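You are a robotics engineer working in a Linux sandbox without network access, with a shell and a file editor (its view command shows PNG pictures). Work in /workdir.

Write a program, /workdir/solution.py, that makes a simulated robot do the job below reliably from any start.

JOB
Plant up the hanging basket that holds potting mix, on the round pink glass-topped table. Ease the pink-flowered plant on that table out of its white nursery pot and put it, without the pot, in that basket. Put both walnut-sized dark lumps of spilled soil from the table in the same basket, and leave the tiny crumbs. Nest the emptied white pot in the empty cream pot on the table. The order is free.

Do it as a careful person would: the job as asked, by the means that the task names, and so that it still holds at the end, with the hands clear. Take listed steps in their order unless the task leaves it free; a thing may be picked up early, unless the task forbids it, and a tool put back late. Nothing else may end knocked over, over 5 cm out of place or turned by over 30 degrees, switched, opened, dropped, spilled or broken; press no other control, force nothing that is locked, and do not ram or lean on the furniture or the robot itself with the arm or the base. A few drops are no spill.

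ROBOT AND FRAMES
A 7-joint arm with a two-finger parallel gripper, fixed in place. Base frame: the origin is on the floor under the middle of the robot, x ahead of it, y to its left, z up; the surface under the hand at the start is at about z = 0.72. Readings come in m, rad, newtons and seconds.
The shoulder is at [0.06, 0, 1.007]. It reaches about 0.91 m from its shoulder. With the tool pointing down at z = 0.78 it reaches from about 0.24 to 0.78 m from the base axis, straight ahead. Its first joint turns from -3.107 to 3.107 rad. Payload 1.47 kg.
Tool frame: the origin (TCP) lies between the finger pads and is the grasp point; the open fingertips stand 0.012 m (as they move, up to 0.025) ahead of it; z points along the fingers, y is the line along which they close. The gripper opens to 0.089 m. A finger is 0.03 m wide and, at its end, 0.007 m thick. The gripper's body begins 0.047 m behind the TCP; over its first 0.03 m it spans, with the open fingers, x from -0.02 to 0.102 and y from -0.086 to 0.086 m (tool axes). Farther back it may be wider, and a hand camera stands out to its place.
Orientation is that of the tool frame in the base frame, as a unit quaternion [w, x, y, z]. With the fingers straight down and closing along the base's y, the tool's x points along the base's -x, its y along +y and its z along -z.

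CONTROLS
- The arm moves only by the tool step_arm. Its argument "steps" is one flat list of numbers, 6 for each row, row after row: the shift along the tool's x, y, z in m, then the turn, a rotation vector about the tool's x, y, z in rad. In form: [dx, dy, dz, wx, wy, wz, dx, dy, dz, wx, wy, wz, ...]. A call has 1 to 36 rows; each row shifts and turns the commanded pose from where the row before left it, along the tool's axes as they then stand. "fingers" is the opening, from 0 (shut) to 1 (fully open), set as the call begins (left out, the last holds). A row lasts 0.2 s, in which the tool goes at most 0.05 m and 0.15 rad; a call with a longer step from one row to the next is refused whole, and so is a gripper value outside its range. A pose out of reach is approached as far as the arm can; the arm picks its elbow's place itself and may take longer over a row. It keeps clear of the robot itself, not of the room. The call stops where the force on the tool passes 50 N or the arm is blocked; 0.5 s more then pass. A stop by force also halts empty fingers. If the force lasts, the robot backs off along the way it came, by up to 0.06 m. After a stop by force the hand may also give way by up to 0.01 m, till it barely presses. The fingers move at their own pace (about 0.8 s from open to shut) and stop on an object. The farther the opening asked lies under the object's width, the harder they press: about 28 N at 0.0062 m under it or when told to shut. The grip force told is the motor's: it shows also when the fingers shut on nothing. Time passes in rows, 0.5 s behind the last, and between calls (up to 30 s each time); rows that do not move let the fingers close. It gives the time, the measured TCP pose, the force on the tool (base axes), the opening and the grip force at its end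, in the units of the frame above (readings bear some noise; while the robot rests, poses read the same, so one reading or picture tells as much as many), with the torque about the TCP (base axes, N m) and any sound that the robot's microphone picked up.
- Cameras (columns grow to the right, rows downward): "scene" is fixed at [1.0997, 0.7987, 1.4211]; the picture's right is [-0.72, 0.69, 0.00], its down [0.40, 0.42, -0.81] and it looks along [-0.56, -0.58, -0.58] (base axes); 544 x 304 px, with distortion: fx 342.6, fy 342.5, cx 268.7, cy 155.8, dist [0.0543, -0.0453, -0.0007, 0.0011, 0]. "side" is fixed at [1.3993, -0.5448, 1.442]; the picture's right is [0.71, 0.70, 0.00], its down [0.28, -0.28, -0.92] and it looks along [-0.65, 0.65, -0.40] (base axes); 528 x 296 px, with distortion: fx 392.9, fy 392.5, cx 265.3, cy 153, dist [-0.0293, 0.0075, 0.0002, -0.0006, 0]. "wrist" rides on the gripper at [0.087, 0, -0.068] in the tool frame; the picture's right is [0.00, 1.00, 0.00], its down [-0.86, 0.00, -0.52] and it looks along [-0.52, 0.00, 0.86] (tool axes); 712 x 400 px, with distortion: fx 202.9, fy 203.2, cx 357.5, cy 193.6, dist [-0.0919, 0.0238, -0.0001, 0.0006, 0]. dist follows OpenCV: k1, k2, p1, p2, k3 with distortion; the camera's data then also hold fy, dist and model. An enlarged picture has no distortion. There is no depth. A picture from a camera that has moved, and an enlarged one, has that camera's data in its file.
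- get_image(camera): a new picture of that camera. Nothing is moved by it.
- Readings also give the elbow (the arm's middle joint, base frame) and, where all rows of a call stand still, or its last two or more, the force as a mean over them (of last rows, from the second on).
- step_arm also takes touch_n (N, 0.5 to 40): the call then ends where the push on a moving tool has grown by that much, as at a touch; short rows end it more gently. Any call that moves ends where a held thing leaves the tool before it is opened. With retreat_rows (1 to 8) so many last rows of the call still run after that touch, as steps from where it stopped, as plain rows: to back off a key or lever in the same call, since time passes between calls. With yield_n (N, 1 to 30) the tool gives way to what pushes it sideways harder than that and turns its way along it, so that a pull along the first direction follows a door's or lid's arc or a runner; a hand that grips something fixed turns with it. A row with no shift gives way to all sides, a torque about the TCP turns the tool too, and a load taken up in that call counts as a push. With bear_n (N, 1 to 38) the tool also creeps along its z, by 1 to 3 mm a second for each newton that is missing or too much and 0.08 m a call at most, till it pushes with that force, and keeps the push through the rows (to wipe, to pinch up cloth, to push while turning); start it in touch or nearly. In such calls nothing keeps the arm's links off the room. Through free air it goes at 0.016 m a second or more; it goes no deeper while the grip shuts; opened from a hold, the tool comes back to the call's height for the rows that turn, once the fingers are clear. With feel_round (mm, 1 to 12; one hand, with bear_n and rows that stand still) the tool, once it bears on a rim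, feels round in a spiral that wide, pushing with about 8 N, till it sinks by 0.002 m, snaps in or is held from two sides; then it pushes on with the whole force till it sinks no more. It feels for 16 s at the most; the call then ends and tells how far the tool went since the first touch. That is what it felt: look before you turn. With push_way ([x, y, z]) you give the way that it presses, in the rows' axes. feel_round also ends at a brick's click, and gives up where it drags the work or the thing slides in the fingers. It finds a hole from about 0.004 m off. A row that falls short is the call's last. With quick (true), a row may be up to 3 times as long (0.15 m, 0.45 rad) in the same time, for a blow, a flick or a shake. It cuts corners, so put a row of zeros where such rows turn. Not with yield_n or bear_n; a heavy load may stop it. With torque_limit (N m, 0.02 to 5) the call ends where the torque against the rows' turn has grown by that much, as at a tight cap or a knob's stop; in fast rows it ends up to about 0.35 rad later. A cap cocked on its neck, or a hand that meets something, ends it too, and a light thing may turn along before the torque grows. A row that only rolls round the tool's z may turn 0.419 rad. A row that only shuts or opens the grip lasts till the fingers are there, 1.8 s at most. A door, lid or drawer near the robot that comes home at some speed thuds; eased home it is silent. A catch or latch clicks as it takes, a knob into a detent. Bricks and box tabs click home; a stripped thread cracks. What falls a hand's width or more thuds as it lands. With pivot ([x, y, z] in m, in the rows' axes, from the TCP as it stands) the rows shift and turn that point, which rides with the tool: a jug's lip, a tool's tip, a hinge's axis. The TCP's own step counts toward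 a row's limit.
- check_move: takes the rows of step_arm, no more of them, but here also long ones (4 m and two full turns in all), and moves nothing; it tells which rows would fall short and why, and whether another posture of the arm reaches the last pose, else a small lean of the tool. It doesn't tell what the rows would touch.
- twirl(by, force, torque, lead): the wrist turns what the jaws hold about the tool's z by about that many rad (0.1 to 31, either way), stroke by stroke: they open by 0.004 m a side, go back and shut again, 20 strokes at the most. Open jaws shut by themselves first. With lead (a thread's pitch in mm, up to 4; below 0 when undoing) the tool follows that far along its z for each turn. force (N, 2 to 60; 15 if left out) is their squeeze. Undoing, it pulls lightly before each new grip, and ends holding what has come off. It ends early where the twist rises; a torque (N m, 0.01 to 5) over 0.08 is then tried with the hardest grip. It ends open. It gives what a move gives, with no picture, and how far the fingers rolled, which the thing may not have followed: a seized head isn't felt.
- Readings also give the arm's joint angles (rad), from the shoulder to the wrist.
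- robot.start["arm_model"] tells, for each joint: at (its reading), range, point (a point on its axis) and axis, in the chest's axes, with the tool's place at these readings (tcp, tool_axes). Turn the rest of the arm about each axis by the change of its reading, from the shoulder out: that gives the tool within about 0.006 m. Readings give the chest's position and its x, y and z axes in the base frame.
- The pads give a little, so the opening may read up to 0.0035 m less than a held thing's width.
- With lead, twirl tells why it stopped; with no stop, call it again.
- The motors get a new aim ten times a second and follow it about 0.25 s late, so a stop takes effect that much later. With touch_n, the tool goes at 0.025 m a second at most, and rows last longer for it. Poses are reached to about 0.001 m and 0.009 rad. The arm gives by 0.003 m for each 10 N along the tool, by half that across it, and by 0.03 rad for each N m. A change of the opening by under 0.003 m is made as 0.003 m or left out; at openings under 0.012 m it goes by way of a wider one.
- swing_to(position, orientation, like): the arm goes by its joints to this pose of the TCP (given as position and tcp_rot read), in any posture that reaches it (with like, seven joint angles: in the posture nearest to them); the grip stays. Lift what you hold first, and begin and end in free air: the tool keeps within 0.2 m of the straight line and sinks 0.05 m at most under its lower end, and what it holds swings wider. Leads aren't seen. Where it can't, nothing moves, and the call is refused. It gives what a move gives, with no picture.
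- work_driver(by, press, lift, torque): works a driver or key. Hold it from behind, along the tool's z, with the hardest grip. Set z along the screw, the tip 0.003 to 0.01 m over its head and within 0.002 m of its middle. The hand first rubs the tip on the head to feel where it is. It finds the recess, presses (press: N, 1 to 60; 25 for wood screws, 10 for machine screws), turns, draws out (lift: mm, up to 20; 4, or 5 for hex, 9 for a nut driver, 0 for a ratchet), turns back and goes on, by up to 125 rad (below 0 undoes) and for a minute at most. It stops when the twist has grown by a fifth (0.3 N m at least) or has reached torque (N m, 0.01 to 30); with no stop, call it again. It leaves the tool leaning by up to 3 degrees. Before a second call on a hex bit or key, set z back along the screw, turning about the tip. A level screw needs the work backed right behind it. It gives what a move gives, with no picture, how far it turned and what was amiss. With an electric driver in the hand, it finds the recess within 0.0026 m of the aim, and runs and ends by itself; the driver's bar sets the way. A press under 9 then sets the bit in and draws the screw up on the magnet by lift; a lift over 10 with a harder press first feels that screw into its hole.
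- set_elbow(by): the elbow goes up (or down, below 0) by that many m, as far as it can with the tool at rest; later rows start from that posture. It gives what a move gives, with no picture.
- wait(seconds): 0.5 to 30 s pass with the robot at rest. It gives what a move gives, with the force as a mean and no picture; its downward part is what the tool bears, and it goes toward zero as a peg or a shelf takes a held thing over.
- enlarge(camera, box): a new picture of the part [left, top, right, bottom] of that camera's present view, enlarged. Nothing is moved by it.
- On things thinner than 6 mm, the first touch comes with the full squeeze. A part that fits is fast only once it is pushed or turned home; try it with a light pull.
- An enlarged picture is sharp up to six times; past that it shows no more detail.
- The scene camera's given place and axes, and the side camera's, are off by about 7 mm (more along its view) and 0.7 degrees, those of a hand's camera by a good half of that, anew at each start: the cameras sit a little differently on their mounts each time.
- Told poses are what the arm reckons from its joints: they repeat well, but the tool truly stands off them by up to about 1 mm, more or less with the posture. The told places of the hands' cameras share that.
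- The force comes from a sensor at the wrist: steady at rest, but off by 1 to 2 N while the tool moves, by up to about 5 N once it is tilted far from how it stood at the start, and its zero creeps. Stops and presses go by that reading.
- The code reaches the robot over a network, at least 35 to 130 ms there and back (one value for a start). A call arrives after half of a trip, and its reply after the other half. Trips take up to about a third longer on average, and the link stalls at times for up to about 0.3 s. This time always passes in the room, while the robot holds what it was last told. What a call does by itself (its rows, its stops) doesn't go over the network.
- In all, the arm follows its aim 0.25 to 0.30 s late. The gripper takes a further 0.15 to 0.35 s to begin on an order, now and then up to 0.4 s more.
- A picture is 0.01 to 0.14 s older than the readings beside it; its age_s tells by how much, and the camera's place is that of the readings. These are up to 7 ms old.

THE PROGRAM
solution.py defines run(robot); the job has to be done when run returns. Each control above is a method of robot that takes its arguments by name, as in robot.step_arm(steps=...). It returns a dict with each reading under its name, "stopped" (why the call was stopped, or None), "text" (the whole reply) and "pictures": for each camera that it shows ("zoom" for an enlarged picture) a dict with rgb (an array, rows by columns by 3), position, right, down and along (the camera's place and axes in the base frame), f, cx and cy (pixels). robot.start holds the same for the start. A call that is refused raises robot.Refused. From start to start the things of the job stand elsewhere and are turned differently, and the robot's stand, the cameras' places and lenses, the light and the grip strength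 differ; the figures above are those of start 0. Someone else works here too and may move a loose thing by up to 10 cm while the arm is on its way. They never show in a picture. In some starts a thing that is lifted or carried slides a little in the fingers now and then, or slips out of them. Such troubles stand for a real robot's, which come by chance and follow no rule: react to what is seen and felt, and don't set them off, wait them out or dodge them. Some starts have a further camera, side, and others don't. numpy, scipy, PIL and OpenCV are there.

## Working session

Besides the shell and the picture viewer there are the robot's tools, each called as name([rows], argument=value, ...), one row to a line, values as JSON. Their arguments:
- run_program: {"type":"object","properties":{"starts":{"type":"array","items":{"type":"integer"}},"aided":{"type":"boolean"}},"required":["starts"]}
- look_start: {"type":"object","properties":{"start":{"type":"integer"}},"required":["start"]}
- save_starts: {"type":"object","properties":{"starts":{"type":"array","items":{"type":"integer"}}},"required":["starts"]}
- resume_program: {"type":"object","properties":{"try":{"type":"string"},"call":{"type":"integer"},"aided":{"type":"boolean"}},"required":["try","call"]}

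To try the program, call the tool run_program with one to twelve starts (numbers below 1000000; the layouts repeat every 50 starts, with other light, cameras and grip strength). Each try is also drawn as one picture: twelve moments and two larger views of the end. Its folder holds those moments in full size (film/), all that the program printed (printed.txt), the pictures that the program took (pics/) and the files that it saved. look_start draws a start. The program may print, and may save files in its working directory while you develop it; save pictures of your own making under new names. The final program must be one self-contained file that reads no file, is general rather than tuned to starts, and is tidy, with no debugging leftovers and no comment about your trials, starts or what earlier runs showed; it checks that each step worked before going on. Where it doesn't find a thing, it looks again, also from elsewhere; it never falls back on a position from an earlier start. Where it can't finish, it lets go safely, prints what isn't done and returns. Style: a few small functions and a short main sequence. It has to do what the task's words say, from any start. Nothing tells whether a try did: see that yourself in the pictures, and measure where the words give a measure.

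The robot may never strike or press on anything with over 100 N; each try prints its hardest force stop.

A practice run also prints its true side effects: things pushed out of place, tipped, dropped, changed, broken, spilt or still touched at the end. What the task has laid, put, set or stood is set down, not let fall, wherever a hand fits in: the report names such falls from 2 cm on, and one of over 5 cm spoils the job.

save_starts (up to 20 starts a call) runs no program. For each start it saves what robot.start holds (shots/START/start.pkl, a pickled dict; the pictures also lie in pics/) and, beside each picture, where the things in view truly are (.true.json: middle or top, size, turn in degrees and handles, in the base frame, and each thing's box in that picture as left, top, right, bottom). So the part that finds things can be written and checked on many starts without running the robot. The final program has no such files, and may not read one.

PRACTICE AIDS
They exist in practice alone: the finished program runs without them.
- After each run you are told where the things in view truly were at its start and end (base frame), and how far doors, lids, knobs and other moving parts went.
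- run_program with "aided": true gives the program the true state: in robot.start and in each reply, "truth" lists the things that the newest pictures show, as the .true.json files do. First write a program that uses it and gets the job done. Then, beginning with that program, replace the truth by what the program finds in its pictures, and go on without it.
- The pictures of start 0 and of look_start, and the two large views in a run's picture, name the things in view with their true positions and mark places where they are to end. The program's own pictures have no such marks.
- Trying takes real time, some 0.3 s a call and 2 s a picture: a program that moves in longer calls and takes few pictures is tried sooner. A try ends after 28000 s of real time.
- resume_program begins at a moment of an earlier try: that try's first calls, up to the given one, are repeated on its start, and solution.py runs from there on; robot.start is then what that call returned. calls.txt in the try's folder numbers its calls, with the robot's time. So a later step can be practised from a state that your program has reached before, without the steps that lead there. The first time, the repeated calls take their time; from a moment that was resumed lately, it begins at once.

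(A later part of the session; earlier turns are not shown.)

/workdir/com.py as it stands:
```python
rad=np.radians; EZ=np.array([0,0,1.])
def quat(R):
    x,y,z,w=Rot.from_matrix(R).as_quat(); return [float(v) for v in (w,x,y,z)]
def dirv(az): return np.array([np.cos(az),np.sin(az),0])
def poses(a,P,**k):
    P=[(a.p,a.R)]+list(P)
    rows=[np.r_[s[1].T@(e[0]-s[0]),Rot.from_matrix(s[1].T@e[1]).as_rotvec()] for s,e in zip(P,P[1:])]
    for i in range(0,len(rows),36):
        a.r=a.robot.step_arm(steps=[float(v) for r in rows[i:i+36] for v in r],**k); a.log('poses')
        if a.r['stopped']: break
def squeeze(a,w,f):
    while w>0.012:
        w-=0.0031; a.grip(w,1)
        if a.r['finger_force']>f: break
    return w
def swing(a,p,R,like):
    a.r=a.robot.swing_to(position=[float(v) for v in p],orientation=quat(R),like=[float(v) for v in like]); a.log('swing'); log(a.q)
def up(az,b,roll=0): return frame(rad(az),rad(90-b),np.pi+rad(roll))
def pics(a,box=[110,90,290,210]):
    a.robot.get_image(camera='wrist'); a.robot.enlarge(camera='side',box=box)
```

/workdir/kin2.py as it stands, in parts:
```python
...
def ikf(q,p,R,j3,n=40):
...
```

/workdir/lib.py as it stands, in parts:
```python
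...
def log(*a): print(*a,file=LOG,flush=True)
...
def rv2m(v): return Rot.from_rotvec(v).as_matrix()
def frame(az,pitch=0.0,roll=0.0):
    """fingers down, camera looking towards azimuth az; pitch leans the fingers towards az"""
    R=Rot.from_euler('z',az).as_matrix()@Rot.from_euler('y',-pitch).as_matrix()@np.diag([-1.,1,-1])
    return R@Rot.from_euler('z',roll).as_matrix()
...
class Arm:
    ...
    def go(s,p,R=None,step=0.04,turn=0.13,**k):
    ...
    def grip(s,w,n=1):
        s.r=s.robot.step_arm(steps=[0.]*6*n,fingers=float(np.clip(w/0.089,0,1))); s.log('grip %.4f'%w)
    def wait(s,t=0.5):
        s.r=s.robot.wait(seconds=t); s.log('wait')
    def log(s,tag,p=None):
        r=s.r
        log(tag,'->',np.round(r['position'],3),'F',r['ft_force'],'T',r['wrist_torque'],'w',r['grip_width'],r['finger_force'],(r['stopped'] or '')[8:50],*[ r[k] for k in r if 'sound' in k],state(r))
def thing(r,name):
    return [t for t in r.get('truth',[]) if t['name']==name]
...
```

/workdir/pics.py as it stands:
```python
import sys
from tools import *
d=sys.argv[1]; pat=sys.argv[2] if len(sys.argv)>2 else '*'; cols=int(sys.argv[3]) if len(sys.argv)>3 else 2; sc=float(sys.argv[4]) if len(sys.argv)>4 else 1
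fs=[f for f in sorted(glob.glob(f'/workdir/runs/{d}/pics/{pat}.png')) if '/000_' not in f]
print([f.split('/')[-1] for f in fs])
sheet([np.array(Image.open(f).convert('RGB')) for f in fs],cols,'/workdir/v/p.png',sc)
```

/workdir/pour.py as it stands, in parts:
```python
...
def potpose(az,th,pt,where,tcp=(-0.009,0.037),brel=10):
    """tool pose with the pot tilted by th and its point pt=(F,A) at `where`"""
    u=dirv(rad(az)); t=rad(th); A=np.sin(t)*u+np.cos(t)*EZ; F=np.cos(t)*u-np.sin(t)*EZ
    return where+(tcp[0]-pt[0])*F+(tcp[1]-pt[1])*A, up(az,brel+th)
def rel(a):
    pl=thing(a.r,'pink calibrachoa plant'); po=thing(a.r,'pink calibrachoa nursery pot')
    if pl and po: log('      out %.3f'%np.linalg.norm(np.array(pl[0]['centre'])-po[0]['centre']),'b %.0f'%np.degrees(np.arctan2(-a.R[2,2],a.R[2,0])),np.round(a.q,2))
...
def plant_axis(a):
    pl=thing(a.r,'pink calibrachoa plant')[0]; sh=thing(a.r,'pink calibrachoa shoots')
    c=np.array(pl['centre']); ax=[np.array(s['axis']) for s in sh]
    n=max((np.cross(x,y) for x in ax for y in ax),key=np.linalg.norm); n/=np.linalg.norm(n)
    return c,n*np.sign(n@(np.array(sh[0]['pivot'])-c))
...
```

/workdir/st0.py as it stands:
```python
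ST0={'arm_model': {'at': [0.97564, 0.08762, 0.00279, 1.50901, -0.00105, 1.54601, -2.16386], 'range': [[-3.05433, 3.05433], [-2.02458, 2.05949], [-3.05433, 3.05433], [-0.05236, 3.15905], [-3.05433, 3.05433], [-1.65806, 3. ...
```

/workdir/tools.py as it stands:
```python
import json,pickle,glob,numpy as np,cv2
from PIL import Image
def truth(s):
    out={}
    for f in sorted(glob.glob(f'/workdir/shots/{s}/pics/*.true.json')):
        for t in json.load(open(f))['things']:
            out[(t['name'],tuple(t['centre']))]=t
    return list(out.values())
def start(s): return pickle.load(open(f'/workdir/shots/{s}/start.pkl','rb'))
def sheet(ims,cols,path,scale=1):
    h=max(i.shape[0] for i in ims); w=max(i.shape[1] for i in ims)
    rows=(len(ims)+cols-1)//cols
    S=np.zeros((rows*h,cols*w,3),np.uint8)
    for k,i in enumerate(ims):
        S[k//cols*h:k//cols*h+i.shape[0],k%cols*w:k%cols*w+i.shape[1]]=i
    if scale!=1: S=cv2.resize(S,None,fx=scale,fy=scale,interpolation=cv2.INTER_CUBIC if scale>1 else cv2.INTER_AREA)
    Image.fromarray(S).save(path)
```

```bash
cd /workdir; cat runs/045_start0/log.txt | cut -c1-400; cat runs/045_start0/printed.txt
```

```text
poses -> [0.407 0.156 0.783] F [1.1, 2.0, -2.8] T [-0.2, -0.08, 0.26] w 0.0864 27.3  | pl [0.4, 0.164, 0.804] y-45 t6 pot [0.402, 0.163, 0.809] t5 sh -0.2 0.3 0.3 -9.5
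      inhand [27.  1.  3.] t 163.3 
poses -> [0.408 0.147 0.783] F [1.4, 1.8, -2.8] T [-0.21, -0.07, 0.28] w 0.0864 27.0  | pl [0.402, 0.155, 0.804] y-46 t6 pot [0.404, 0.154, 0.809] t6 sh -0.2 0.3 0.3 -9.5
      inhand [27.  1.  2.] t 164.1 
poses -> [0.409 0.137 0.782] F [1.1, 2.1, -2.8] T [-0.22, -0.07, 0.26] w 0.0864 27.3  | pl [0.403, 0.146, 0.803] y-48 t7 pot [0.404, 0.144, 0.808] t6 sh -0.2 0.3 0.3 -9.4
      inhand [27.  0.  3.] t 165.0 
poses -> [0.409 0.127 0.783] F [1.3, 2.0, -3.0] T [-0.2, -0.04, 0.28] w 0.0864 26.7  | pl [0.404, 0.136, 0.804] y-50 t7 pot [0.405, 0.135, 0.809] t7 sh -0.2 0.3 0.3 -9.3
      inhand [27.  1.  3.] t 165.9 
poses -> [0.41  0.118 0.784] F [1.3, 2.3, -2.9] T [-0.23, -0.04, 0.28] w 0.0864 27.5  | pl [0.405, 0.127, 0.805] y-52 t7 pot [0.406, 0.126, 0.81] t7 sh -0.2 0.3 0.3 -9.2
      inhand [27.  1.  3.] t 166.8 
poses -> [0.412 0.109 0.783] F [1.2, 2.3, -3.3] T [-0.19, -0.02, 0.22] w 0.0864 27.0  | pl [0.407, 0.119, 0.804] y-54 t8 pot [0.408, 0.117, 0.809] t8 sh -0.2 0.3 0.3 -9.3
      inhand [27.  0.  3.] t 167.8 
poses -> [0.412 0.098 0.783] F [1.2, 2.1, -3.0] T [-0.22, -0.02, 0.23] w 0.0864 27.0  | pl [0.407, 0.108, 0.804] y-56 t8 pot [0.408, 0.106, 0.808] t8 sh -0.2 0.3 0.3 -9.2
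      inhand [26. -0.  3.] t 168.7 
poses -> [0.412 0.089 0.784] F [1.1, 2.2, -3.1] T [-0.22, -0.01, 0.23] w 0.0864 27.1  | pl [0.407, 0.099, 0.804] y-58 t8 pot [0.408, 0.097, 0.809] t8 sh -0.2 0.3 0.3 -9.2
      inhand [27. -0.  2.] t 169.5 
poses -> [0.414 0.08  0.785] F [1.3, 2.4, -3.0] T [-0.22, 0.0, 0.25] w 0.0864 27.3  | pl [0.409, 0.09, 0.805] y-60 t9 pot [0.41, 0.088, 0.81] t8 sh -0.2 0.3 0.3 -9.2
      inhand [27. -0.  2.] t 170.5 
poses -> [0.414 0.07  0.783] F [1.2, 2.4, -3.6] T [-0.19, 0.02, 0.24] w 0.0864 27.3  | pl [0.41, 0.081, 0.803] y-62 t10 pot [0.411, 0.079, 0.808] t9 sh -0.2 0.3 0.3 -9.1
      inhand [27. -0.  3.] t 171.5 
poses -> [0.415 0.06  0.785] F [1.4, 2.6, -3.5] T [-0.19, 0.03, 0.25] w 0.0864 27.3  | pl [0.411, 0.071, 0.805] y-64 t9 pot [0.412, 0.069, 0.81] t9 sh -0.2 0.3 0.4 -9.1
      inhand [27.  0.  2.] t 172.4 
poses -> [0.417 0.051 0.784] F [1.3, 2.6, -3.4] T [-0.21, 0.02, 0.24] w 0.0864 27.5  | pl [0.414, 0.062, 0.804] y-65 t10 pot [0.414, 0.06, 0.809] t9 sh -0.2 0.3 0.4 -9.1
      inhand [27. -0.  2.] t 173.2 
poses -> [0.416 0.04  0.784] F [1.7, 2.6, -3.1] T [-0.28, 0.03, 0.28] w 0.09 28.0  | pl [0.413, 0.053, 0.787] y-57 t42 pot [0.413, 0.053, 0.792] t42 sh -0.6 2.0 1.2 -1.2
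      inhand [11.  0. 10.] t 175.0 
poses -> [0.418 0.032 0.785] F [1.2, 2.8, -3.1] T [-0.29, 0.03, 0.22] w 0.09 27.9  | pl [0.415, 0.044, 0.787] y-58 t42 pot [0.415, 0.045, 0.793] t42 sh -0.6 2.0 1.2 -1.2
      inhand [12.  0. 11.] t 175.8 
poses -> [0.418 0.022 0.785] F [1.6, 2.6, -3.4] T [-0.25, 0.06, 0.25] w 0.0896 28.1  | pl [0.416, 0.034, 0.787] y-61 t42 pot [0.416, 0.035, 0.793] t42 sh -0.6 2.0 1.2 -1.2
      inhand [12.  0. 10.] t 176.7 
poses -> [0.419 0.012 0.785] F [1.6, 2.5, -3.9] T [-0.16, 0.07, 0.24] w 0.0896 28.1  | pl [0.417, 0.025, 0.788] y-62 t42 pot [0.417, 0.026, 0.793] t42 sh -0.6 2.0 1.2 -1.2
      inhand [12. -0. 11.] t 177.6 
poses -> [0.42  0.003 0.785] F [1.2, 2.8, -3.5] T [-0.23, 0.05, 0.17] w 0.0896 28.2  | pl [0.419, 0.015, 0.787] y-64 t42 pot [0.419, 0.016, 0.793] t42 sh -0.6 2.0 1.2 -1.2
      inhand [12.  0. 10.] t 178.4 
poses -> [ 0.42  -0.007  0.784] F [1.6, 2.7, -4.0] T [-0.18, 0.07, 0.21] w 0.0896 27.8  | pl [0.419, 0.005, 0.787] y-66 t43 pot [0.419, 0.006, 0.792] t42 sh -0.6 2.0 1.2 -1.2
      inhand [11. -0. 10.] t 179.2 
poses -> [ 0.422 -0.017  0.786] F [1.7, 3.2, -0.7] T [-0.11, 0.08, 0.16] w 0.0896 28.3  | pl [0.421, -0.004, 0.788] y-68 t43 pot [0.422, -0.003, 0.794] t43 sh -0.6 2.0 1.2 -1.2
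      inhand [12.  0. 11.] t 180.1 
```

```bash
cd /workdir
tail -1 runs/044_start0/calls.txt
cat > e34.py <<'E'
def potc(a,name='pink calibrachoa nursery pot'):
    return np.array(thing(a.r,name)[0]['centre'])
def run(robot):
    a=Arm(robot); S=np.array([0.578,-0.012,0.72]); az=95; u=dirv(rad(az))
    k=dict(tcp=(-0.0125,0.047),brel=11)
    a.go(*potpose(80,60,(0,0),S+[-0.1,-0.14,0.1],**k)); rel(a)
    a.go(*potpose(az,3,(0,0),S+[0,-0.03,0.04],**k)); rel(a)
    a.go(*potpose(az,3,(0,0),S+[0,0,0.02],**k)); rel(a)
    a.go(a.p-[0,0,0.03],step=0.004,touch_n=2)
    a.grip(0.089); a.go(a.p-0.008*u-[0,0,0.01],up(az,18),step=0.004); a.go(a.p-0.08*u,step=0.008)
    a.go(a.p-0.03*u+[0,0,0.2],up(az,60))
    R=frame(rad(az+90)); R=frame(rad(0))
    c=potc(a); log(c)
    g=np.r_[c[:2],0]+0.051*np.array([0,-1,0])
    a.go(g+[0,0,0.97],R,fingers=0.35); a.robot.get_image(camera='wrist'); a.wait(); log(a.q)
    a.go(g+[0,0,0.86],R); a.go(g+[0,0,0.842-0.002],R,step=0.005)
    a.grip(0.012); a.grip(0.0); a.wait()
    a.go(g+[0,0,1.0],R); pics(a,[150,130,330,250]); a.wait()
    d=potc(a)-a.p; C=potc(a,'spare nursery pot'); log(d)
    t=np.r_[C[:2]-d[:2],1.0]; a.go(t,R); log(a.q,potc(a)-a.p)
    a.go(t-[0,0,0.1],R,step=0.02); a.go(t-[0,0,0.16],R,step=0.004,touch_n=3)
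    a.grip(0.02); a.go(t,R); pics(a,[150,130,330,250]); a.wait()
E
cat lib.py st0.py trial2.py com.py pour.py e34.py > solution.py
```

```text
96 190.2 s wait
```

resume_program(try="runs/044_start0", call=96, aided=true)

```text
start 0: the program ran to its end; ended at 234 s after 29 calls; force stops 0; side effects: none; picture: runs/046_start0/film.png
truly, at the start (base frame, m): pink calibrachoa plant middle [0.413, 0.158, 0.776], turned -45.0 degrees; planted hanging basket middle [0.679, 0.379, 0.798], turned -35.0 degrees; soil clod middle [0.441, -0.01, 0.736], turned 29.0 degrees; soil clod middle [0.57, 0.038, 0.732], turned -29.0 degrees; pink calibrachoa nursery pot middle [0.413, 0.158, 0.781], turned -165.0 degrees; spare nursery pot middle [0.707, 0.057, 0.781], turned -45.0 degrees; plant label middle [0.417, 0.374, 0.89], turned 51.0 degrees; plant food jar lid middle [0.395, 0.393, 0.88], turned -39.0 degrees; pink calibrachoa shoots middle [0.412, 0.221, 0.901], turned to 0.2 degrees (shut 0.0, open -50.0); plant food jar middle [0.395, 0.393, 0.803], turned -39.0 degrees; pink calibrachoa shoots middle [0.343, 0.167, 0.874], turned to 0.2 degrees (shut 0.0, open -50.0); pink calibrachoa shoots middle [0.473, 0.154, 0.904], turned to 0.1 degrees (shut 0.0, open -50.0); pink calibrachoa shoots middle [0.419, 0.096, 0.896], turned to 0.1 degrees (shut 0.0, open -50.0); basket hanger hook middle [0.481, 0.474, 0.723], turned 15.0 degrees
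truly, at the end (base frame, m): pink calibrachoa plant middle [0.44, 0.052, 0.77], turned -40.0 degrees; planted hanging basket middle [0.679, 0.379, 0.798], turned -35.0 degrees; soil clod middle [0.596, 0.397, 0.803], turned 40.0 degrees; soil clod middle [0.715, 0.29, 0.826], turned -21.0 degrees; pink calibrachoa nursery pot middle [0.707, 0.049, 0.816], turned 169.0 degrees; spare nursery pot middle [0.707, 0.049, 0.781], turned -41.0 degrees; pink calibrachoa shoots middle [0.536, 0.101, 0.852], turned to -1.4 degrees (shut 0.0, open -50.0); pink calibrachoa shoots middle [0.555, 0.134, 0.792], turned to -9.4 degrees (shut 0.0, open -50.0); pink calibrachoa shoots middle [0.444, 0.15, 0.842], turned to -1.4 degrees (shut 0.0, open -50.0); pink calibrachoa shoots middle [0.497, 0.182, 0.78], turned to -6.6 degrees (shut 0.0, open -50.0)
truly, parts that move: pink calibrachoa shoots turns from 0 (shut) to -50 (open) degrees: 0.2 at the start, 0.2 to 0.2 on the way, 0.2 at the end; pink calibrachoa shoots turns from 0 (shut) to -50 (open) degrees: 0.2 at the start, 0.2 to 0.2 on the way, 0.2 at the end; pink calibrachoa shoots turns from 0 (shut) to -50 (open) degrees: 0.1 at the start, 0.1 to 0.1 on the way, 0.1 at the end; pink calibrachoa shoots turns from 0 (shut) to -50 (open) degrees: 0.1 at the start, 0.1 to 0.1 on the way, 0.1 at the end; pink calibrachoa shoots turns from 0 (shut) to -50 (open) degrees: 0.3 at the start, 0.3 to 0.3 on the way, 0.3 at the end; pink calibrachoa shoots turns from 0 (shut) to -50 (open) degrees: -9.6 at the start, -9.6 to -9.6 on the way, -9.6 at the end; pink calibrachoa shoots turns from 0 (shut) to -50 (open) degrees: -0.2 at the start, -0.2 to -0.2 on the way, -0.2 at the end; pink calibrachoa shoots turns from 0 (shut)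 to -50 (open) degrees: 0.3 at the start, 0.3 to 0.3 on the way, 0.3 at the end
```

```bash
cd /workdir; cat runs/046_start0/log.txt | cut -c1-300; cat runs/046_start0/printed.txt;  python pics.py 046_start0 '*' 2 0.8
```

```text
go -> [ 0.484 -0.119  0.854] F [0.8, 0.6, -0.4] T [-0.08, 0.1, 0.02] w 0.0824 17.0  | pl [0.44, 0.052, 0.77] y-40 t69 pot [0.488, -0.098, 0.847] t55 sh -9.4 -6.6 -1.4 -1.4
      out 0.175 b 71 [-0.11  0.13 -0.3   2.24  0.47  0.91 -2.12]
go -> [ 0.579 -0.053  0.809] F [1.7, 2.4, -0.1] T [-0.11, 0.06, 0.23] w 0.0824 16.7  | pl [0.44, 0.052, 0.77] y-40 t69 pot [0.578, -0.035, 0.821] t1 sh -9.4 -6.6 -1.4 -1.4
      out 0.171 b 14 [-0.48  1.   -0.05  1.37  0.99  1.8  -2.53]
go -> [ 0.578 -0.022  0.787] F [1.9, 2.2, 0.0] T [-0.13, 0.08, 0.27] w 0.0824 17.0  | pl [0.44, 0.052, 0.77] y-40 t69 pot [0.577, -0.004, 0.8] t1 sh -9.4 -6.6 -1.4 -1.4
      out 0.151 b 14 [-0.44  1.   -0.03  1.44  1.    1.73 -2.56]
go -> [ 0.578 -0.022  0.769] F [1.6, 2.7, -0.4] T [-0.08, 0.06, 0.23] w 0.0824 16.4 in row 7: the force on the tool changed by | pl [0.44, 0.052, 0.77] y-40 t69 pot [0.576, -0.004, 0.782] t1 sh -9.4 -6.6 -1.4 -1.4
grip 0.0890 -> [ 0.578 -0.022  0.769] F [1.5, 2.7, -0.1] T [-0.08, 0.06, 0.23] w 0.0887 0.0  | pl [0.44, 0.052, 0.77] y-40 t69 pot [0.577, -0.004, 0.781] t0 sh -9.4 -6.6 -1.4 -1.4
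go -> [ 0.578 -0.03   0.76 ] F [1.3, 2.4, 0.0] T [-0.13, 0.07, 0.18] w 0.0887 0.0  | pl [0.44, 0.052, 0.77] y-40 t69 pot [0.577, -0.004, 0.781] t0 sh -9.4 -6.6 -1.4 -1.4
go -> [ 0.586 -0.109  0.759] F [1.4, 2.6, 0.0] T [-0.14, 0.08, 0.2] w 0.0887 0.1  | pl [0.44, 0.052, 0.77] y-40 t69 pot [0.577, -0.004, 0.781] t0 sh -9.4 -6.6 -1.4 -1.4
go -> [ 0.588 -0.138  0.958] F [0.6, 1.6, 0.2] T [-0.2, 0.07, 0.03] w 0.0887 0.0  | pl [0.44, 0.052, 0.77] y-40 t69 pot [0.577, -0.004, 0.781] t0 sh -9.4 -6.6 -1.4 -1.4
[ 0.577 -0.004  0.781]
go -> [ 0.577 -0.056  0.971] F [0.3, -0.2, 0.4] T [0.02, 0.04, 0.0] w 0.0317 0.0  | pl [0.44, 0.052, 0.77] y-40 t69 pot [0.577, -0.004, 0.781] t0 sh -9.4 -6.6 -1.4 -1.4
wait -> [ 0.577 -0.056  0.97 ] F [0.1, -0.5, 0.1] T [0.07, 0.01, 0.0] w 0.0317 0.1  | pl [0.44, 0.052, 0.77] y-40 t69 pot [0.577, -0.004, 0.781] t0 sh -9.4 -6.6 -1.4 -1.4
[ 0.806  0.288 -1.018  1.826  0.265  1.173  2.84 ]
go -> [ 0.577 -0.055  0.861] F [0.1, -0.4, 0.0] T [0.06, 0.02, 0.0] w 0.0317 0.1  | pl [0.44, 0.052, 0.77] y-40 t69 pot [0.577, -0.004, 0.781] t0 sh -9.4 -6.6 -1.4 -1.4
go -> [ 0.577 -0.055  0.839] F [0.2, -0.3, 0.3] T [0.05, 0.02, 0.0] w 0.0317 0.0  | pl [0.44, 0.052, 0.77] y-40 t69 pot [0.577, -0.004, 0.781] t0 sh -9.4 -6.6 -1.4 -1.4
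grip 0.0120 -> [ 0.577 -0.055  0.839] F [0.1, -0.4, 0.4] T [0.07, 0.02, 0.0] w 0.0124 0.1  | pl [0.44, 0.052, 0.77] y-40 t69 pot [0.576, -0.005, 0.781] t0 sh -9.4 -6.6 -1.4 -1.4
grip 0.0000 -> [ 0.578 -0.054  0.842] F [-0.4, 0.9, 5.9] T [0.67, 0.03, 0.05] w 0.0068 27.9  | pl [0.44, 0.052, 0.77] y-40 t69 pot [0.576, -0.007, 0.783] t2 sh -9.4 -6.6 -1.4 -1.4
wait -> [ 0.578 -0.054  0.843] F [-0.6, 1.1, 5.8] T [0.67, 0.0, 0.05] w 0.0068 27.7  | pl [0.44, 0.052, 0.77] y-40 t69 pot [0.577, -0.007, 0.783] t2 sh -9.4 -6.6 -1.4 -1.4
go -> [ 0.576 -0.053  0.997] F [0.1, 0.2, -0.1] T [-0.03, 0.01, -0.01] w 0.0056 26.3  | pl [0.44, 0.052, 0.77] y-40 t69 pot [0.574, -0.011, 0.933] t8 sh -9.4 -6.6 -1.4 -1.4
wait -> [ 0.576 -0.053  0.997] F [0.1, -0.3, 0.1] T [0.03, 0.01, 0.0] w 0.0056 26.3  | pl [0.44, 0.052, 0.77] y-40 t69 pot [0.574, -0.011, 0.933] t8 sh -9.4 -6.6 -1.4 -1.4
[-0.002   0.042  -0.0642]
go -> [0.71  0.016 0.999] F [0.0, -0.1, 0.0] T [0.01, -0.01, 0.0] w 0.0056 26.5  | pl [0.44, 0.052, 0.77] y-40 t69 pot [0.708, 0.059, 0.937] t6 sh -9.4 -6.6 -1.4 -1.4
[ 0.407  0.798 -0.775  0.955  0.531  1.557  2.939] [-0.0021  0.0431 -0.0624]
go -> [0.71  0.014 0.9  ] F [0.3, -0.6, -0.1] T [0.11, 0.04, 0.0] w 0.0056 26.6  | pl [0.44, 0.052, 0.77] y-40 t69 pot [0.709, 0.057, 0.837] t7 sh -9.4 -6.6 -1.4 -1.4
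go -> [0.71  0.015 0.883] F [-0.2, -0.2, 0.7] T [0.14, 0.0, 0.0] w 0.0056 27.2 in row 7: the force on the tool changed by | pl [0.44, 0.052, 0.77] y-40 t69 pot [0.708, 0.058, 0.819] t7 sh -9.4 -6.6 -1.4 -1.4
grip 0.0200 -> [0.71  0.014 0.883] F [-0.1, -0.6, 0.2] T [0.07, -0.01, 0.0] w 0.02 0.0  | pl [0.44, 0.052, 0.77] y-40 t69 pot [0.708, 0.053, 0.818] t4 sh -9.4 -6.6 -1.4 -1.4
go -> [0.71  0.016 1.   ] F [0.0, -0.5, 0.4] T [0.07, -0.01, -0.01] w 0.02 0.1  | pl [0.44, 0.052, 0.77] y-40 t69 pot [0.707, 0.049, 0.816] t1 sh -9.4 -6.6 -1.4 -1.4
wait -> [0.71  0.015 1.   ] F [0.3, -0.4, 0.3] T [0.06, 0.04, -0.01] w 0.02 0.0  | pl [0.44, 0.052, 0.77] y-40 t69 pot [0.707, 0.049, 0.816] t1 sh -9.4 -6.6 -1.4 -1.4
['140_wrist.png', '149_wrist.png', '150_zoom.png', '158_wrist.png', '159_zoom.png']
```

View /workdir/v/p.png

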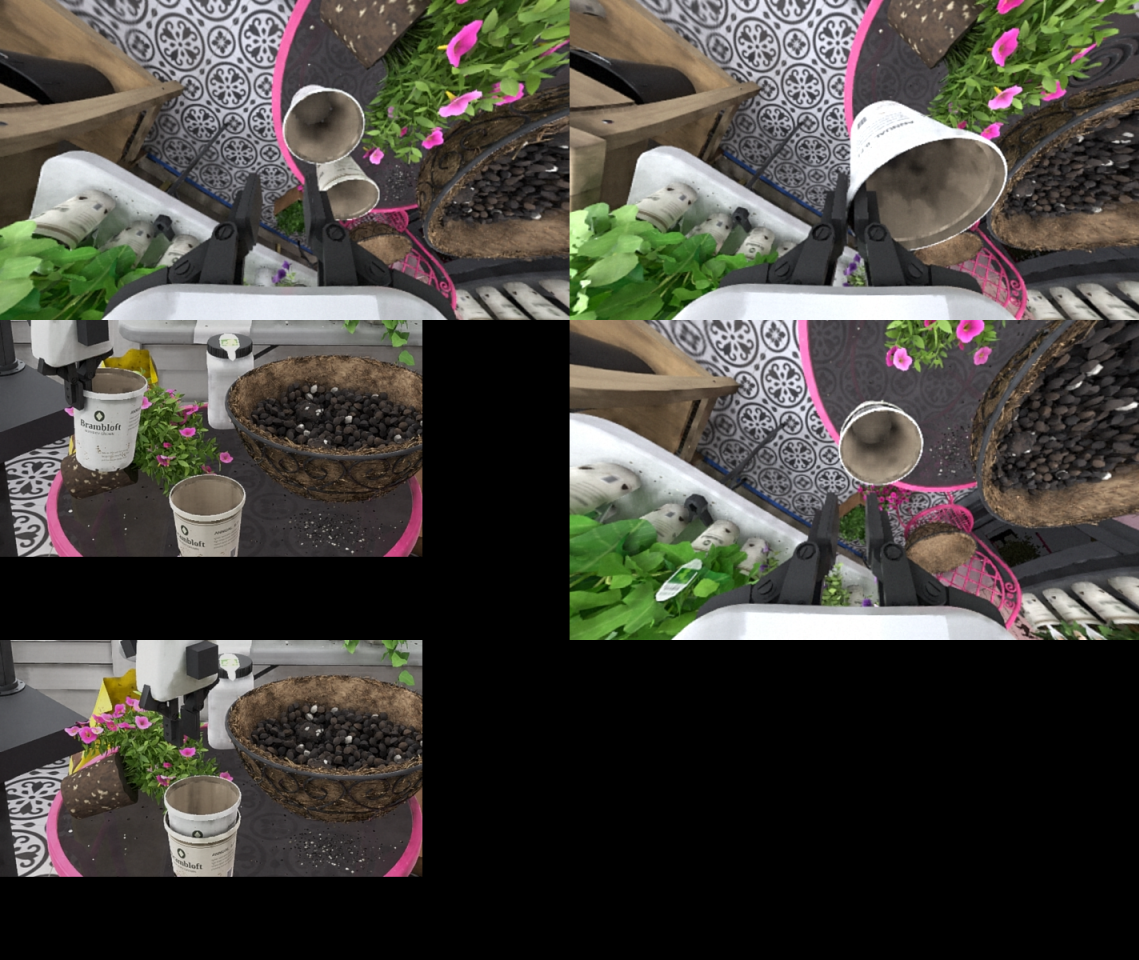

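```bash
cd /workdir
tail -1 runs/046_start0/calls.txt; cat kin2.py | head -40
```

```text
125 234.2 s wait
from tools import *
src=open('lib.py').read().replace("open('log.txt','w')","open('/dev/null','w')"); exec(src)
st=start(0); K=Kin(st); rad=np.radians
def up(az,b,roll=0): return frame(rad(az),rad(90-b),np.pi+rad(roll))
def ikf(q,p,R,j3,n=40):
    q=np.array(q,float); q[2]=j3; idx=[0,1,3,4,5,6]
    for _ in range(n):
        pc,Rc,P,A=K.fk(q)
        e=np.r_[p-pc,0.3*Rot.from_matrix(R@Rc.T).as_rotvec()]
        if np.linalg.norm(e)<1e-4: break
        J=np.vstack([np.cross(A,pc-P).T,0.3*A.T])[:,idx]
        d=J.T@np.linalg.solve(J@J.T+1e-5*np.eye(6),e)
        q[idx]+=d*min(1,0.3/max(np.abs(d).max(),1e-9))
    return q,np.linalg.norm(e)
if __name__=='__main__':
  for az in (80,95,110,125):
    u=np.array([np.cos(rad(az)),np.sin(rad(az)),0]); P=np.array([0.413,0.158,0.758])
    for j3 in (-0.8,0,0.8):
        q=np.array([0,0.3,0,1,0,0.8,-1.6]); out=[]
        for b,s,z in ((120,0.17,0.12),(90,0.15,0.02),(60,0.15,0.02),(35,0.15,0.02),(12,0.15,0.0),(12,0.0,0.0)):
            q,e=ikf(q,P-s*u+[0,0,z],up(az,b),j3)
            out.append('%5.2f %5.2f %5.2f%s'%(*q[4:],'!' if e>1e-3 else ' '))
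        Pp=K.fk(q)[2]
        print(az,'%4.1f'%j3,'|'.join(out),np.round(q[:4],2),'el',np.round(Pp[3],2),'w',np.round(Pp[5],2))
```

```bash
cd /workdir; cat > kin3.py <<'E'
from kin2 import *
Bs=[]
for s in range(50):
    Bs.append([t for t in truth(s) if t['name']=='planted hanging basket'][0]['centre'][:2])
Bs=np.array(Bs); r=np.linalg.norm(Bs,axis=1); o=np.argsort(r)
print(np.round(r[o],3))
for s in (o[0],0,o[25],o[-3],o[-1],37):
    B=np.r_[Bs[s],0]; a0=np.degrees(np.arctan2(B[1],B[0])); print('start',s,B,round(a0))
    for d in (10,20,30,40,50,60):
        az=a0+d; u=np.array([np.cos(rad(az)),np.sin(rad(az)),0]); out=[]
        for j3 in (-0.5,0,0.5):
            q=np.array([rad(a0)-0.3,0.8,0,1.3,0.6,1.5,-2.6])
            q,e=ikf(q,B+0.05*u+[0,0,0.95],up(az,23),j3); e1=e; q1=q[6]
            q,e=ikf(q,B+0.05*u+[0,0,0.825],up(az,23),j3)
            out.append('j4 %.2f j5 %.2f j7 %.2f/%.2f%s'%(q[3],q[4],q1,q[6],'!' if max(e,e1)>1e-3 else ' '))
        print('  ',d,' | '.join(out))
E
python kin3.py
```

```text
[0.756 0.756 0.756 0.756 0.756 0.756 0.765 0.765 0.765 0.765 0.765 0.765
 0.765 0.765 0.765 0.765 0.765 0.765 0.765 0.765 0.765 0.765 0.765 0.765
 0.766 0.766 0.778 0.778 0.778 0.778 0.778 0.778 0.805 0.805 0.805 0.805
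 0.805 0.805 0.806 0.815 0.815 0.815 0.815 0.815 0.815 0.815 0.815 0.815
 0.826 0.826]
start 3 [0.608 0.45  0.   ] 37
   10 j4 1.52 j5 2.72 j7 -2.16/-2.42  | j4 1.46 j5 2.81 j7 -2.59/-2.88  | j4 1.42 j5 3.03 j7 -3.53/-3.48 
   20 j4 1.56 j5 2.48 j7 -2.07/-2.31  | j4 1.50 j5 2.43 j7 -2.27/-2.61  | j4 1.42 j5 2.48 j7 -2.54/-3.00 
   30 j4 1.56 j5 2.29 j7 -2.03/-2.25  | j4 1.52 j5 2.14 j7 -2.13/-2.44  | j4 1.47 j5 2.00 j7 -2.21/-2.63 
   40 j4 1.53 j5 2.12 j7 -2.01/-2.21  | j4 1.50 j5 1.89 j7 -2.06/-2.33  | j4 1.48 j5 1.65 j7 -2.06/-2.39 
   50 j4 1.45 j5 1.97 j7 -2.00/-2.19  | j4 1.43 j5 1.69 j7 -2.02/-2.25  | j4 1.44 j5 1.36 j7 -1.97/-2.24 
   60 j4 1.33 j5 1.84 j7 -1.99/-2.17  | j4 1.33 j5 1.50 j7 -1.99/-2.19  | j4 1.35 j5 1.12 j7 -1.92/-2.13 
start 0 [0.679 0.379 0.   ] 29
   10 j4 1.43 j5 2.67 j7 -2.07/-2.35  | j4 1.36 j5 2.75 j7 -2.47/-2.82  | j4 1.31 j5 3.00 j7 -3.60/-3.47 
   20 j4 1.47 j5 2.44 j7 -2.01/-2.25  | j4 1.41 j5 2.37 j7 -2.19/-2.54  | j4 1.33 j5 2.38 j7 -2.42/-2.91 
   30 j4 1.48 j5 2.26 j7 -1.98/-2.20  | j4 1.43 j5 2.08 j7 -2.07/-2.38  | j4 1.38 j5 1.90 j7 -2.13/-2.54 
   40 j4 1.44 j5 2.10 j7 -1.97/-2.17  | j4 1.41 j5 1.85 j7 -2.01/-2.27  | j4 1.39 j5 1.56 j7 -1.99/-2.31 
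   50 j4 1.35 j5 1.95 j7 -1.96/-2.14  | j4 1.34 j5 1.64 j7 -1.97/-2.20  | j4 1.35 j5 1.28 j7 -1.92/-2.17 
   60 j4 1.22 j5 1.83 j7 -1.95/-2.12  | j4 1.21 j5 1.47 j7 -1.94/-2.14  | j4 1.24 j5 1.06 j7 -1.87/-2.06 
start 49 [0.644 0.414 0.   ] 33
   10 j4 1.48 j5 2.70 j7 -2.12/-2.39  | j4 1.42 j5 2.79 j7 -2.54/-2.85  | j4 1.38 j5 3.02 j7 -3.55/-3.48 
   20 j4 1.52 j5 2.47 j7 -2.05/-2.28  | j4 1.47 j5 2.40 j7 -2.24/-2.58  | j4 1.39 j5 2.44 j7 -2.49/-2.97 
   30 j4 1.53 j5 2.27 j7 -2.01/-2.23  | j4 1.48 j5 2.11 j7 -2.11/-2.41  | j4 1.43 j5 1.96 j7 -2.18/-2.59 
   40 j4 1.49 j5 2.11 j7 -1.99/-2.19  | j4 1.46 j5 1.87 j7 -2.04/-2.30  | j4 1.44 j5 1.61 j7 -2.03/-2.36 
   50 j4 1.41 j5 1.96 j7 -1.98/-2.17  | j4 1.40 j5 1.67 j7 -2.00/-2.23  | j4 1.40 j5 1.33 j7 -1.95/-2.21 
   60 j4 1.29 j5 1.83 j7 -1.98/-2.15  | j4 1.28 j5 1.49 j7 -1.97/-2.17  | j4 1.30 j5 1.10 j7 -1.90/-2.10 
start 38 [0.679 0.45  0.   ] 34
   10 j4 1.17 j5 2.56 j7 -1.84/-2.19  | j4 1.08 j5 2.61 j7 -2.15/-2.66  | j4 0.97 j5 3.01 j7 -2.72/-3.51!
   20 j4 1.23 j5 2.37 j7 -1.85/-2.11  | j4 1.17 j5 2.22 j7 -1.99/-2.37  | j4 1.08 j5 2.11 j7 -2.09/-2.66 
   30 j4 1.24 j5 2.20 j7 -1.85/-2.07  | j4 1.20 j5 1.96 j7 -1.92/-2.22  | j4 1.17 j5 1.67 j7 -1.91/-2.31 
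   40 j4 1.20 j5 2.06 j7 -1.85/-2.04  | j4 1.17 j5 1.74 j7 -1.88/-2.13  | j4 1.17 j5 1.36 j7 -1.82/-2.12 
   50 j4 1.09 j5 1.93 j7 -1.85/-2.02  | j4 1.08 j5 1.56 j7 -1.85/-2.05  | j4 1.10 j5 1.12 j7 -1.77/-2.00 
   60 j4 0.90 j5 1.83 j7 -1.82/-1.98  | j4 0.90 j5 1.40 j7 -1.81/-1.98  | j4 0.93 j5 0.92 j7 -1.73/-1.90 
start 34 [0.714 0.415 0.   ] 30
   10 j4 1.10 j5 2.52 j7 -1.78/-2.13  | j4 1.01 j5 2.54 j7 -2.04/-2.58  | j4 0.86 j5 2.95 j7 -2.57/-3.46 
   20 j4 1.17 j5 2.34 j7 -1.81/-2.07  | j4 1.11 j5 2.16 j7 -1.93/-2.31  | j4 1.03 j5 2.00 j7 -1.98/-2.55 
   30 j4 1.18 j5 2.18 j7 -1.82/-2.03  | j4 1.14 j5 1.91 j7 -1.88/-2.17  | j4 1.11 j5 1.59 j7 -1.85/-2.24 
   40 j4 1.13 j5 2.05 j7 -1.82/-2.01  | j4 1.10 j5 1.71 j7 -1.84/-2.08  | j4 1.11 j5 1.30 j7 -1.78/-2.06 
   50 j4 1.01 j5 1.92 j7 -1.81/-1.98  | j4 1.00 j5 1.53 j7 -1.81/-2.01  | j4 1.02 j5 1.07 j7 -1.73/-1.95 
   60 j4 0.79 j5 1.82 j7 -1.78/-1.93  | j4 0.79 j5 1.37 j7 -1.77/-1.93  | j4 0.82 j5 0.88 j7 -1.69/-1.85 
start 37 [0.312 0.698 0.   ] 66
   10 j4 1.31 j5 2.68 j7 -2.00/-2.32  | j4 1.24 j5 2.81 j7 -2.45/-2.85  | j4 1.20 j5 3.13 j7 -4.06/-3.60 
   20 j4 1.37 j5 2.45 j7 -1.95/-2.21  | j4 1.31 j5 2.38 j7 -2.14/-2.52  | j4 1.21 j5 2.41 j7 -2.39/-2.94 
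   30 j4 1.39 j5 2.27 j7 -1.93/-2.16  | j4 1.34 j5 2.08 j7 -2.03/-2.34  | j4 1.29 j5 1.89 j7 -2.08/-2.51 
   40 j4 1.35 j5 2.11 j7 -1.92/-2.12  | j4 1.32 j5 1.85 j7 -1.97/-2.23  | j4 1.31 j5 1.54 j7 -1.95/-2.27 
   50 j4 1.27 j5 1.97 j7 -1.92/-2.10  | j4 1.26 j5 1.65 j7 -1.93/-2.15  | j4 1.27 j5 1.26 j7 -1.87/-2.12 
   60 j4 1.14 j5 1.85 j7 -1.91/-2.07  | j4 1.13 j5 1.47 j7 -1.90/-2.09  | j4 1.16 j5 1.04 j7 -1.82/-2.02 
```

```bash
cd /workdir; cat > ball.py <<'E'
def unit(v): return v/np.linalg.norm(v)
def plant_frame(a):
    c,A=plant_axis(a); sh=thing(a.r,'pink calibrachoa shoots')
    s=min(sh,key=lambda s:(np.array(s['centre'])-c)@A); d=np.array(s['pivot'])-c; d=unit(d-A*(d@A))
    ax=np.array(s['axis']); d=unit(np.cross(ax,A))*np.sign(np.cross(ax,A)@d)
    br=rv2m(A*rad(20))@d; top=unit(EZ-A*A[2]); left=np.cross(top,A)
    ang=np.degrees(np.arctan2(br@left,br@top))
    log('plant',c,np.round(A,2),'branch left of top by',round(ang),[(round((np.array(s['centre'])-c)@A,3),s['now']) for s in sh])
    return c-0.0525*A,A,ang
def hold(o,A,F,f,h,beta):
    z=np.cos(rad(beta))*F-np.sin(rad(beta))*A; x=np.sin(rad(beta))*F+np.cos(rad(beta))*A
    return o+f*F+h*A,np.column_stack([x,np.cross(z,x),z])
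def inhand(a,name='pink calibrachoa plant'):
    t=thing(a.r,name)
    if t: log('      inhand',np.round(a.R.T@(np.array(t[0]['centre'])-a.p)*1000),np.round(a.q,2))
def ballgrasp(a,h=0.028,beta=10,force=14):
    a.robot.get_image(camera='scene'); a.wait()
    o,A,ang=plant_frame(a); top=unit(EZ-A*A[2])
    chi=0 if abs(ang)>55 else -np.sign(ang)*min(30,55-abs(ang))
    F=-(rv2m(-A*rad(chi))@top); log('chi',chi,F)
    p,R=hold(o,A,F,-0.11,-0.01,beta)
    a.go(p*[1,1,0]+[0,0,1.02],R,fingers=1.0); a.robot.get_image(camera='wrist'); a.go(p,R); a.robot.get_image(camera='wrist')
    for f,hh in ((-0.03,0.0),(-0.006,0.012),(-0.002,h)):
        a.go(*hold(o,A,F,f,hh,beta),step=0.008)
    w=squeeze(a,0.083,force); a.wait(); inhand(a); pics(a,[100,100,280,220]); a.wait()
    return o,A,F
E
cat > e35.py <<'E'
def run(robot):
    a=Arm(robot)
    a.go([0.5,0.0,1.05],frame(rad(-80)))
    o,A,F=ballgrasp(a)
E
cat lib.py st0.py trial2.py com.py pour.py ball.py e35.py > solution.py
```

```text
(no output)
```

resume_program(try="runs/046_start0", call=125, aided=true)

```text
start 0: the program ran to its end; ended at 262 s after 19 calls; force stops 0; side effects: pink main is still touched; pink main shoots2 is still touched; picture: runs/047_start0/film.png
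truly, at the start (base frame, m): pink calibrachoa plant middle [0.413, 0.158, 0.776], turned -45.0 degrees; planted hanging basket middle [0.679, 0.379, 0.798], turned -35.0 degrees; soil clod middle [0.441, -0.01, 0.736], turned 29.0 degrees; soil clod middle [0.57, 0.038, 0.732], turned -29.0 degrees; pink calibrachoa nursery pot middle [0.413, 0.158, 0.781], turned -165.0 degrees; spare nursery pot middle [0.707, 0.057, 0.781], turned -45.0 degrees; plant label middle [0.417, 0.374, 0.89], turned 51.0 degrees; plant food jar lid middle [0.395, 0.393, 0.88], turned -39.0 degrees; pink calibrachoa shoots middle [0.412, 0.221, 0.901], turned to 0.2 degrees (shut 0.0, open -50.0); plant food jar middle [0.395, 0.393, 0.803], turned -39.0 degrees; pink calibrachoa shoots middle [0.343, 0.167, 0.874], turned to 0.2 degrees (shut 0.0, open -50.0); pink calibrachoa shoots middle [0.473, 0.154, 0.904], turned to 0.1 degrees (shut 0.0, open -50.0); pink calibrachoa shoots middle [0.419, 0.096, 0.896], turned to 0.1 degrees (shut 0.0, open -50.0); basket hanger hook middle [0.481, 0.474, 0.723], turned 15.0 degrees
truly, at the end (base frame, m): pink calibrachoa plant middle [0.444, 0.059, 0.77], turned -39.0 degrees; planted hanging basket middle [0.679, 0.379, 0.798], turned -35.0 degrees; soil clod middle [0.597, 0.397, 0.803], turned 40.0 degrees; soil clod middle [0.715, 0.291, 0.825], turned -20.0 degrees; pink calibrachoa nursery pot middle [0.707, 0.046, 0.816], turned 168.0 degrees; spare nursery pot middle [0.707, 0.046, 0.781], turned -42.0 degrees; pink calibrachoa shoots middle [0.447, 0.156, 0.842], turned to -1.3 degrees (shut 0.0, open -50.0); pink calibrachoa shoots middle [0.539, 0.122, 0.845], turned to -10.7 degrees (shut 0.0, open -50.0); pink calibrachoa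 shoots middle [0.498, 0.189, 0.78], turned to -6.8 degrees (shut 0.0, open -50.0); pink calibrachoa shoots middle [0.557, 0.144, 0.792], turned to -10.3 degrees (shut 0.0, open -50.0); soil crumb middle [0.336, 0.272, 0.725], turned -45.0 degrees; plant food jar middle [0.395, 0.393, 0.803], turned -39.0 degrees; plant label middle [0.417, 0.374, 0.89], turned 51.0 degrees; plant food jar lid middle [0.395, 0.393, 0.88], turned -39.0 degrees
truly, parts that move: pink calibrachoa shoots turns from 0 (shut) to -50 (open) degrees: 0.2 at the start, 0.2 to 0.2 on the way, 0.2 at the end; pink calibrachoa shoots turns from 0 (shut) to -50 (open) degrees: 0.2 at the start, 0.2 to 0.2 on the way, 0.2 at the end; pink calibrachoa shoots turns from 0 (shut) to -50 (open) degrees: 0.1 at the start, 0.1 to 0.1 on the way, 0.1 at the end; pink calibrachoa shoots turns from 0 (shut) to -50 (open) degrees: 0.1 at the start, 0.1 to 0.1 on the way, 0.1 at the end; pink calibrachoa shoots turns from 0 (shut) to -50 (open) degrees: -1.4 at the start, -1.4 to -1.4 on the way, -1.4 at the end; pink calibrachoa shoots turns from 0 (shut) to -50 (open) degrees: -1.4 at the start, -4.3 to -1.4 on the way, -4.3 at the end; pink calibrachoa shoots turns from 0 (shut) to -50 (open) degrees: -9.4 at the start, -9.4 to -9.4 on the way, -9.4 at the end; pink calibrachoa shoots turns from 0 (shut) to -50 (open) degrees: -6.6 at the start, -6.6 to -6.6 on the way, -6.6 at the end
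```

```bash
cd /workdir; cat runs/047_start0/log.txt | cut -c1-300; cat runs/047_start0/printed.txt; tail -1 runs/047_start0/calls.txt; python pics.py 047_start0 '*[tm]' 2 0.8
```

```text
go -> [0.501 0.    1.051] F [-0.2, -0.3, 0.3] T [0.05, -0.03, 0.0] w 0.02 0.0  | pl [0.44, 0.052, 0.77] y-40 t69 pot [0.707, 0.046, 0.816] t1 sh -9.4 -6.6 -1.4 -1.6
wait -> [0.501 0.    1.051] F [0.0, -0.4, 0.2] T [0.06, 0.0, -0.01] w 0.02 0.1  | pl [0.44, 0.052, 0.77] y-40 t69 pot [0.707, 0.046, 0.816] t1 sh -9.4 -6.6 -1.4 -1.6
plant [0.44  0.052 0.77 ] [0.59 0.73 0.35] branch left of top by 28 [(np.float64(0.121), -1.6), (np.float64(0.099), -1.4), (np.float64(0.135), -9.4), (np.float64(0.132), -6.6)]
chi -26.509594303381082 [-0.14991138  0.52500844 -0.83779038]
go -> [ 0.42  -0.052  1.02 ] F [0.5, 0.5, 0.5] T [-0.08, 0.02, 0.02] w 0.0887 0.0  | pl [0.44, 0.052, 0.77] y-40 t69 pot [0.707, 0.046, 0.816] t1 sh -9.4 -6.6 -1.4 -1.6
go -> [ 0.419 -0.05   0.839] F [0.1, 1.2, 0.5] T [-0.19, 0.01, 0.04] w 0.0887 0.1  | pl [0.44, 0.052, 0.77] y-40 t69 pot [0.707, 0.046, 0.816] t1 sh -9.4 -6.6 -1.4 -1.6
go -> [ 0.414 -0.003  0.776] F [0.4, 1.0, 0.3] T [-0.14, 0.03, 0.05] w 0.0887 0.0  | pl [0.44, 0.052, 0.77] y-40 t69 pot [0.707, 0.046, 0.816] t1 sh -9.4 -6.6 -1.4 -1.6
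go -> [0.417 0.02  0.761] F [0.5, 0.6, 0.2] T [-0.11, 0.06, 0.03] w 0.0887 0.0  | pl [0.44, 0.052, 0.77] y-40 t69 pot [0.707, 0.046, 0.816] t1 sh -9.4 -6.6 -1.4 -4.3
go -> [0.426 0.033 0.763] F [0.0, 0.1, -0.3] T [-0.09, 0.04, 0.01] w 0.0887 0.1  | pl [0.445, 0.057, 0.77] y-38 t69 pot [0.707, 0.046, 0.816] t1 sh -10.4 -7.0 -1.6 -11.7
grip 0.0799 -> [0.426 0.033 0.763] F [0.3, 0.4, 0.3] T [-0.09, 0.03, 0.02] w 0.0799 0.1  | pl [0.445, 0.057, 0.77] y-38 t69 pot [0.707, 0.046, 0.816] t1 sh -10.4 -6.9 -1.4 -11.4
grip 0.0768 -> [0.426 0.033 0.763] F [0.5, 0.0, -0.1] T [-0.09, 0.0, 0.0] w 0.0772 0.1  | pl [0.445, 0.058, 0.77] y-39 t69 pot [0.707, 0.046, 0.816] t1 sh -10.4 -6.8 -1.4 -11.1
grip 0.0737 -> [0.426 0.032 0.763] F [0.6, 0.2, -0.1] T [-0.1, -0.04, 0.01] w 0.0749 1.5  | pl [0.444, 0.059, 0.77] y-39 t69 pot [0.707, 0.046, 0.816] t1 sh -10.3 -6.8 -1.3 -10.9
grip 0.0706 -> [0.426 0.032 0.763] F [0.7, 0.7, 0.8] T [-0.12, 0.03, 0.02] w 0.0749 15.4  | pl [0.444, 0.059, 0.77] y-39 t69 pot [0.707, 0.046, 0.816] t1 sh -10.3 -6.8 -1.3 -10.7
wait -> [0.426 0.032 0.763] F [0.5, 0.8, 0.8] T [-0.12, 0.0, 0.01] w 0.0749 15.2  | pl [0.444, 0.059, 0.77] y-39 t69 pot [0.707, 0.046, 0.816] t1 sh -10.3 -6.8 -1.3 -10.7
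      inhand [33. -0.  0.] [ 0.4   0.32 -0.5   2.34  0.66  0.95 -1.62]
wait -> [0.426 0.032 0.763] F [0.4, 0.7, 0.9] T [-0.1, -0.02, -0.01] w 0.0749 14.5  | pl [0.444, 0.059, 0.77] y-39 t69 pot [0.707, 0.046, 0.816] t1 sh -10.3 -6.8 -1.3 -10.7
144 262.3 s wait
['168_wrist.png', '170_wrist.png', '180_wrist.png', '181_zoom.png']
```

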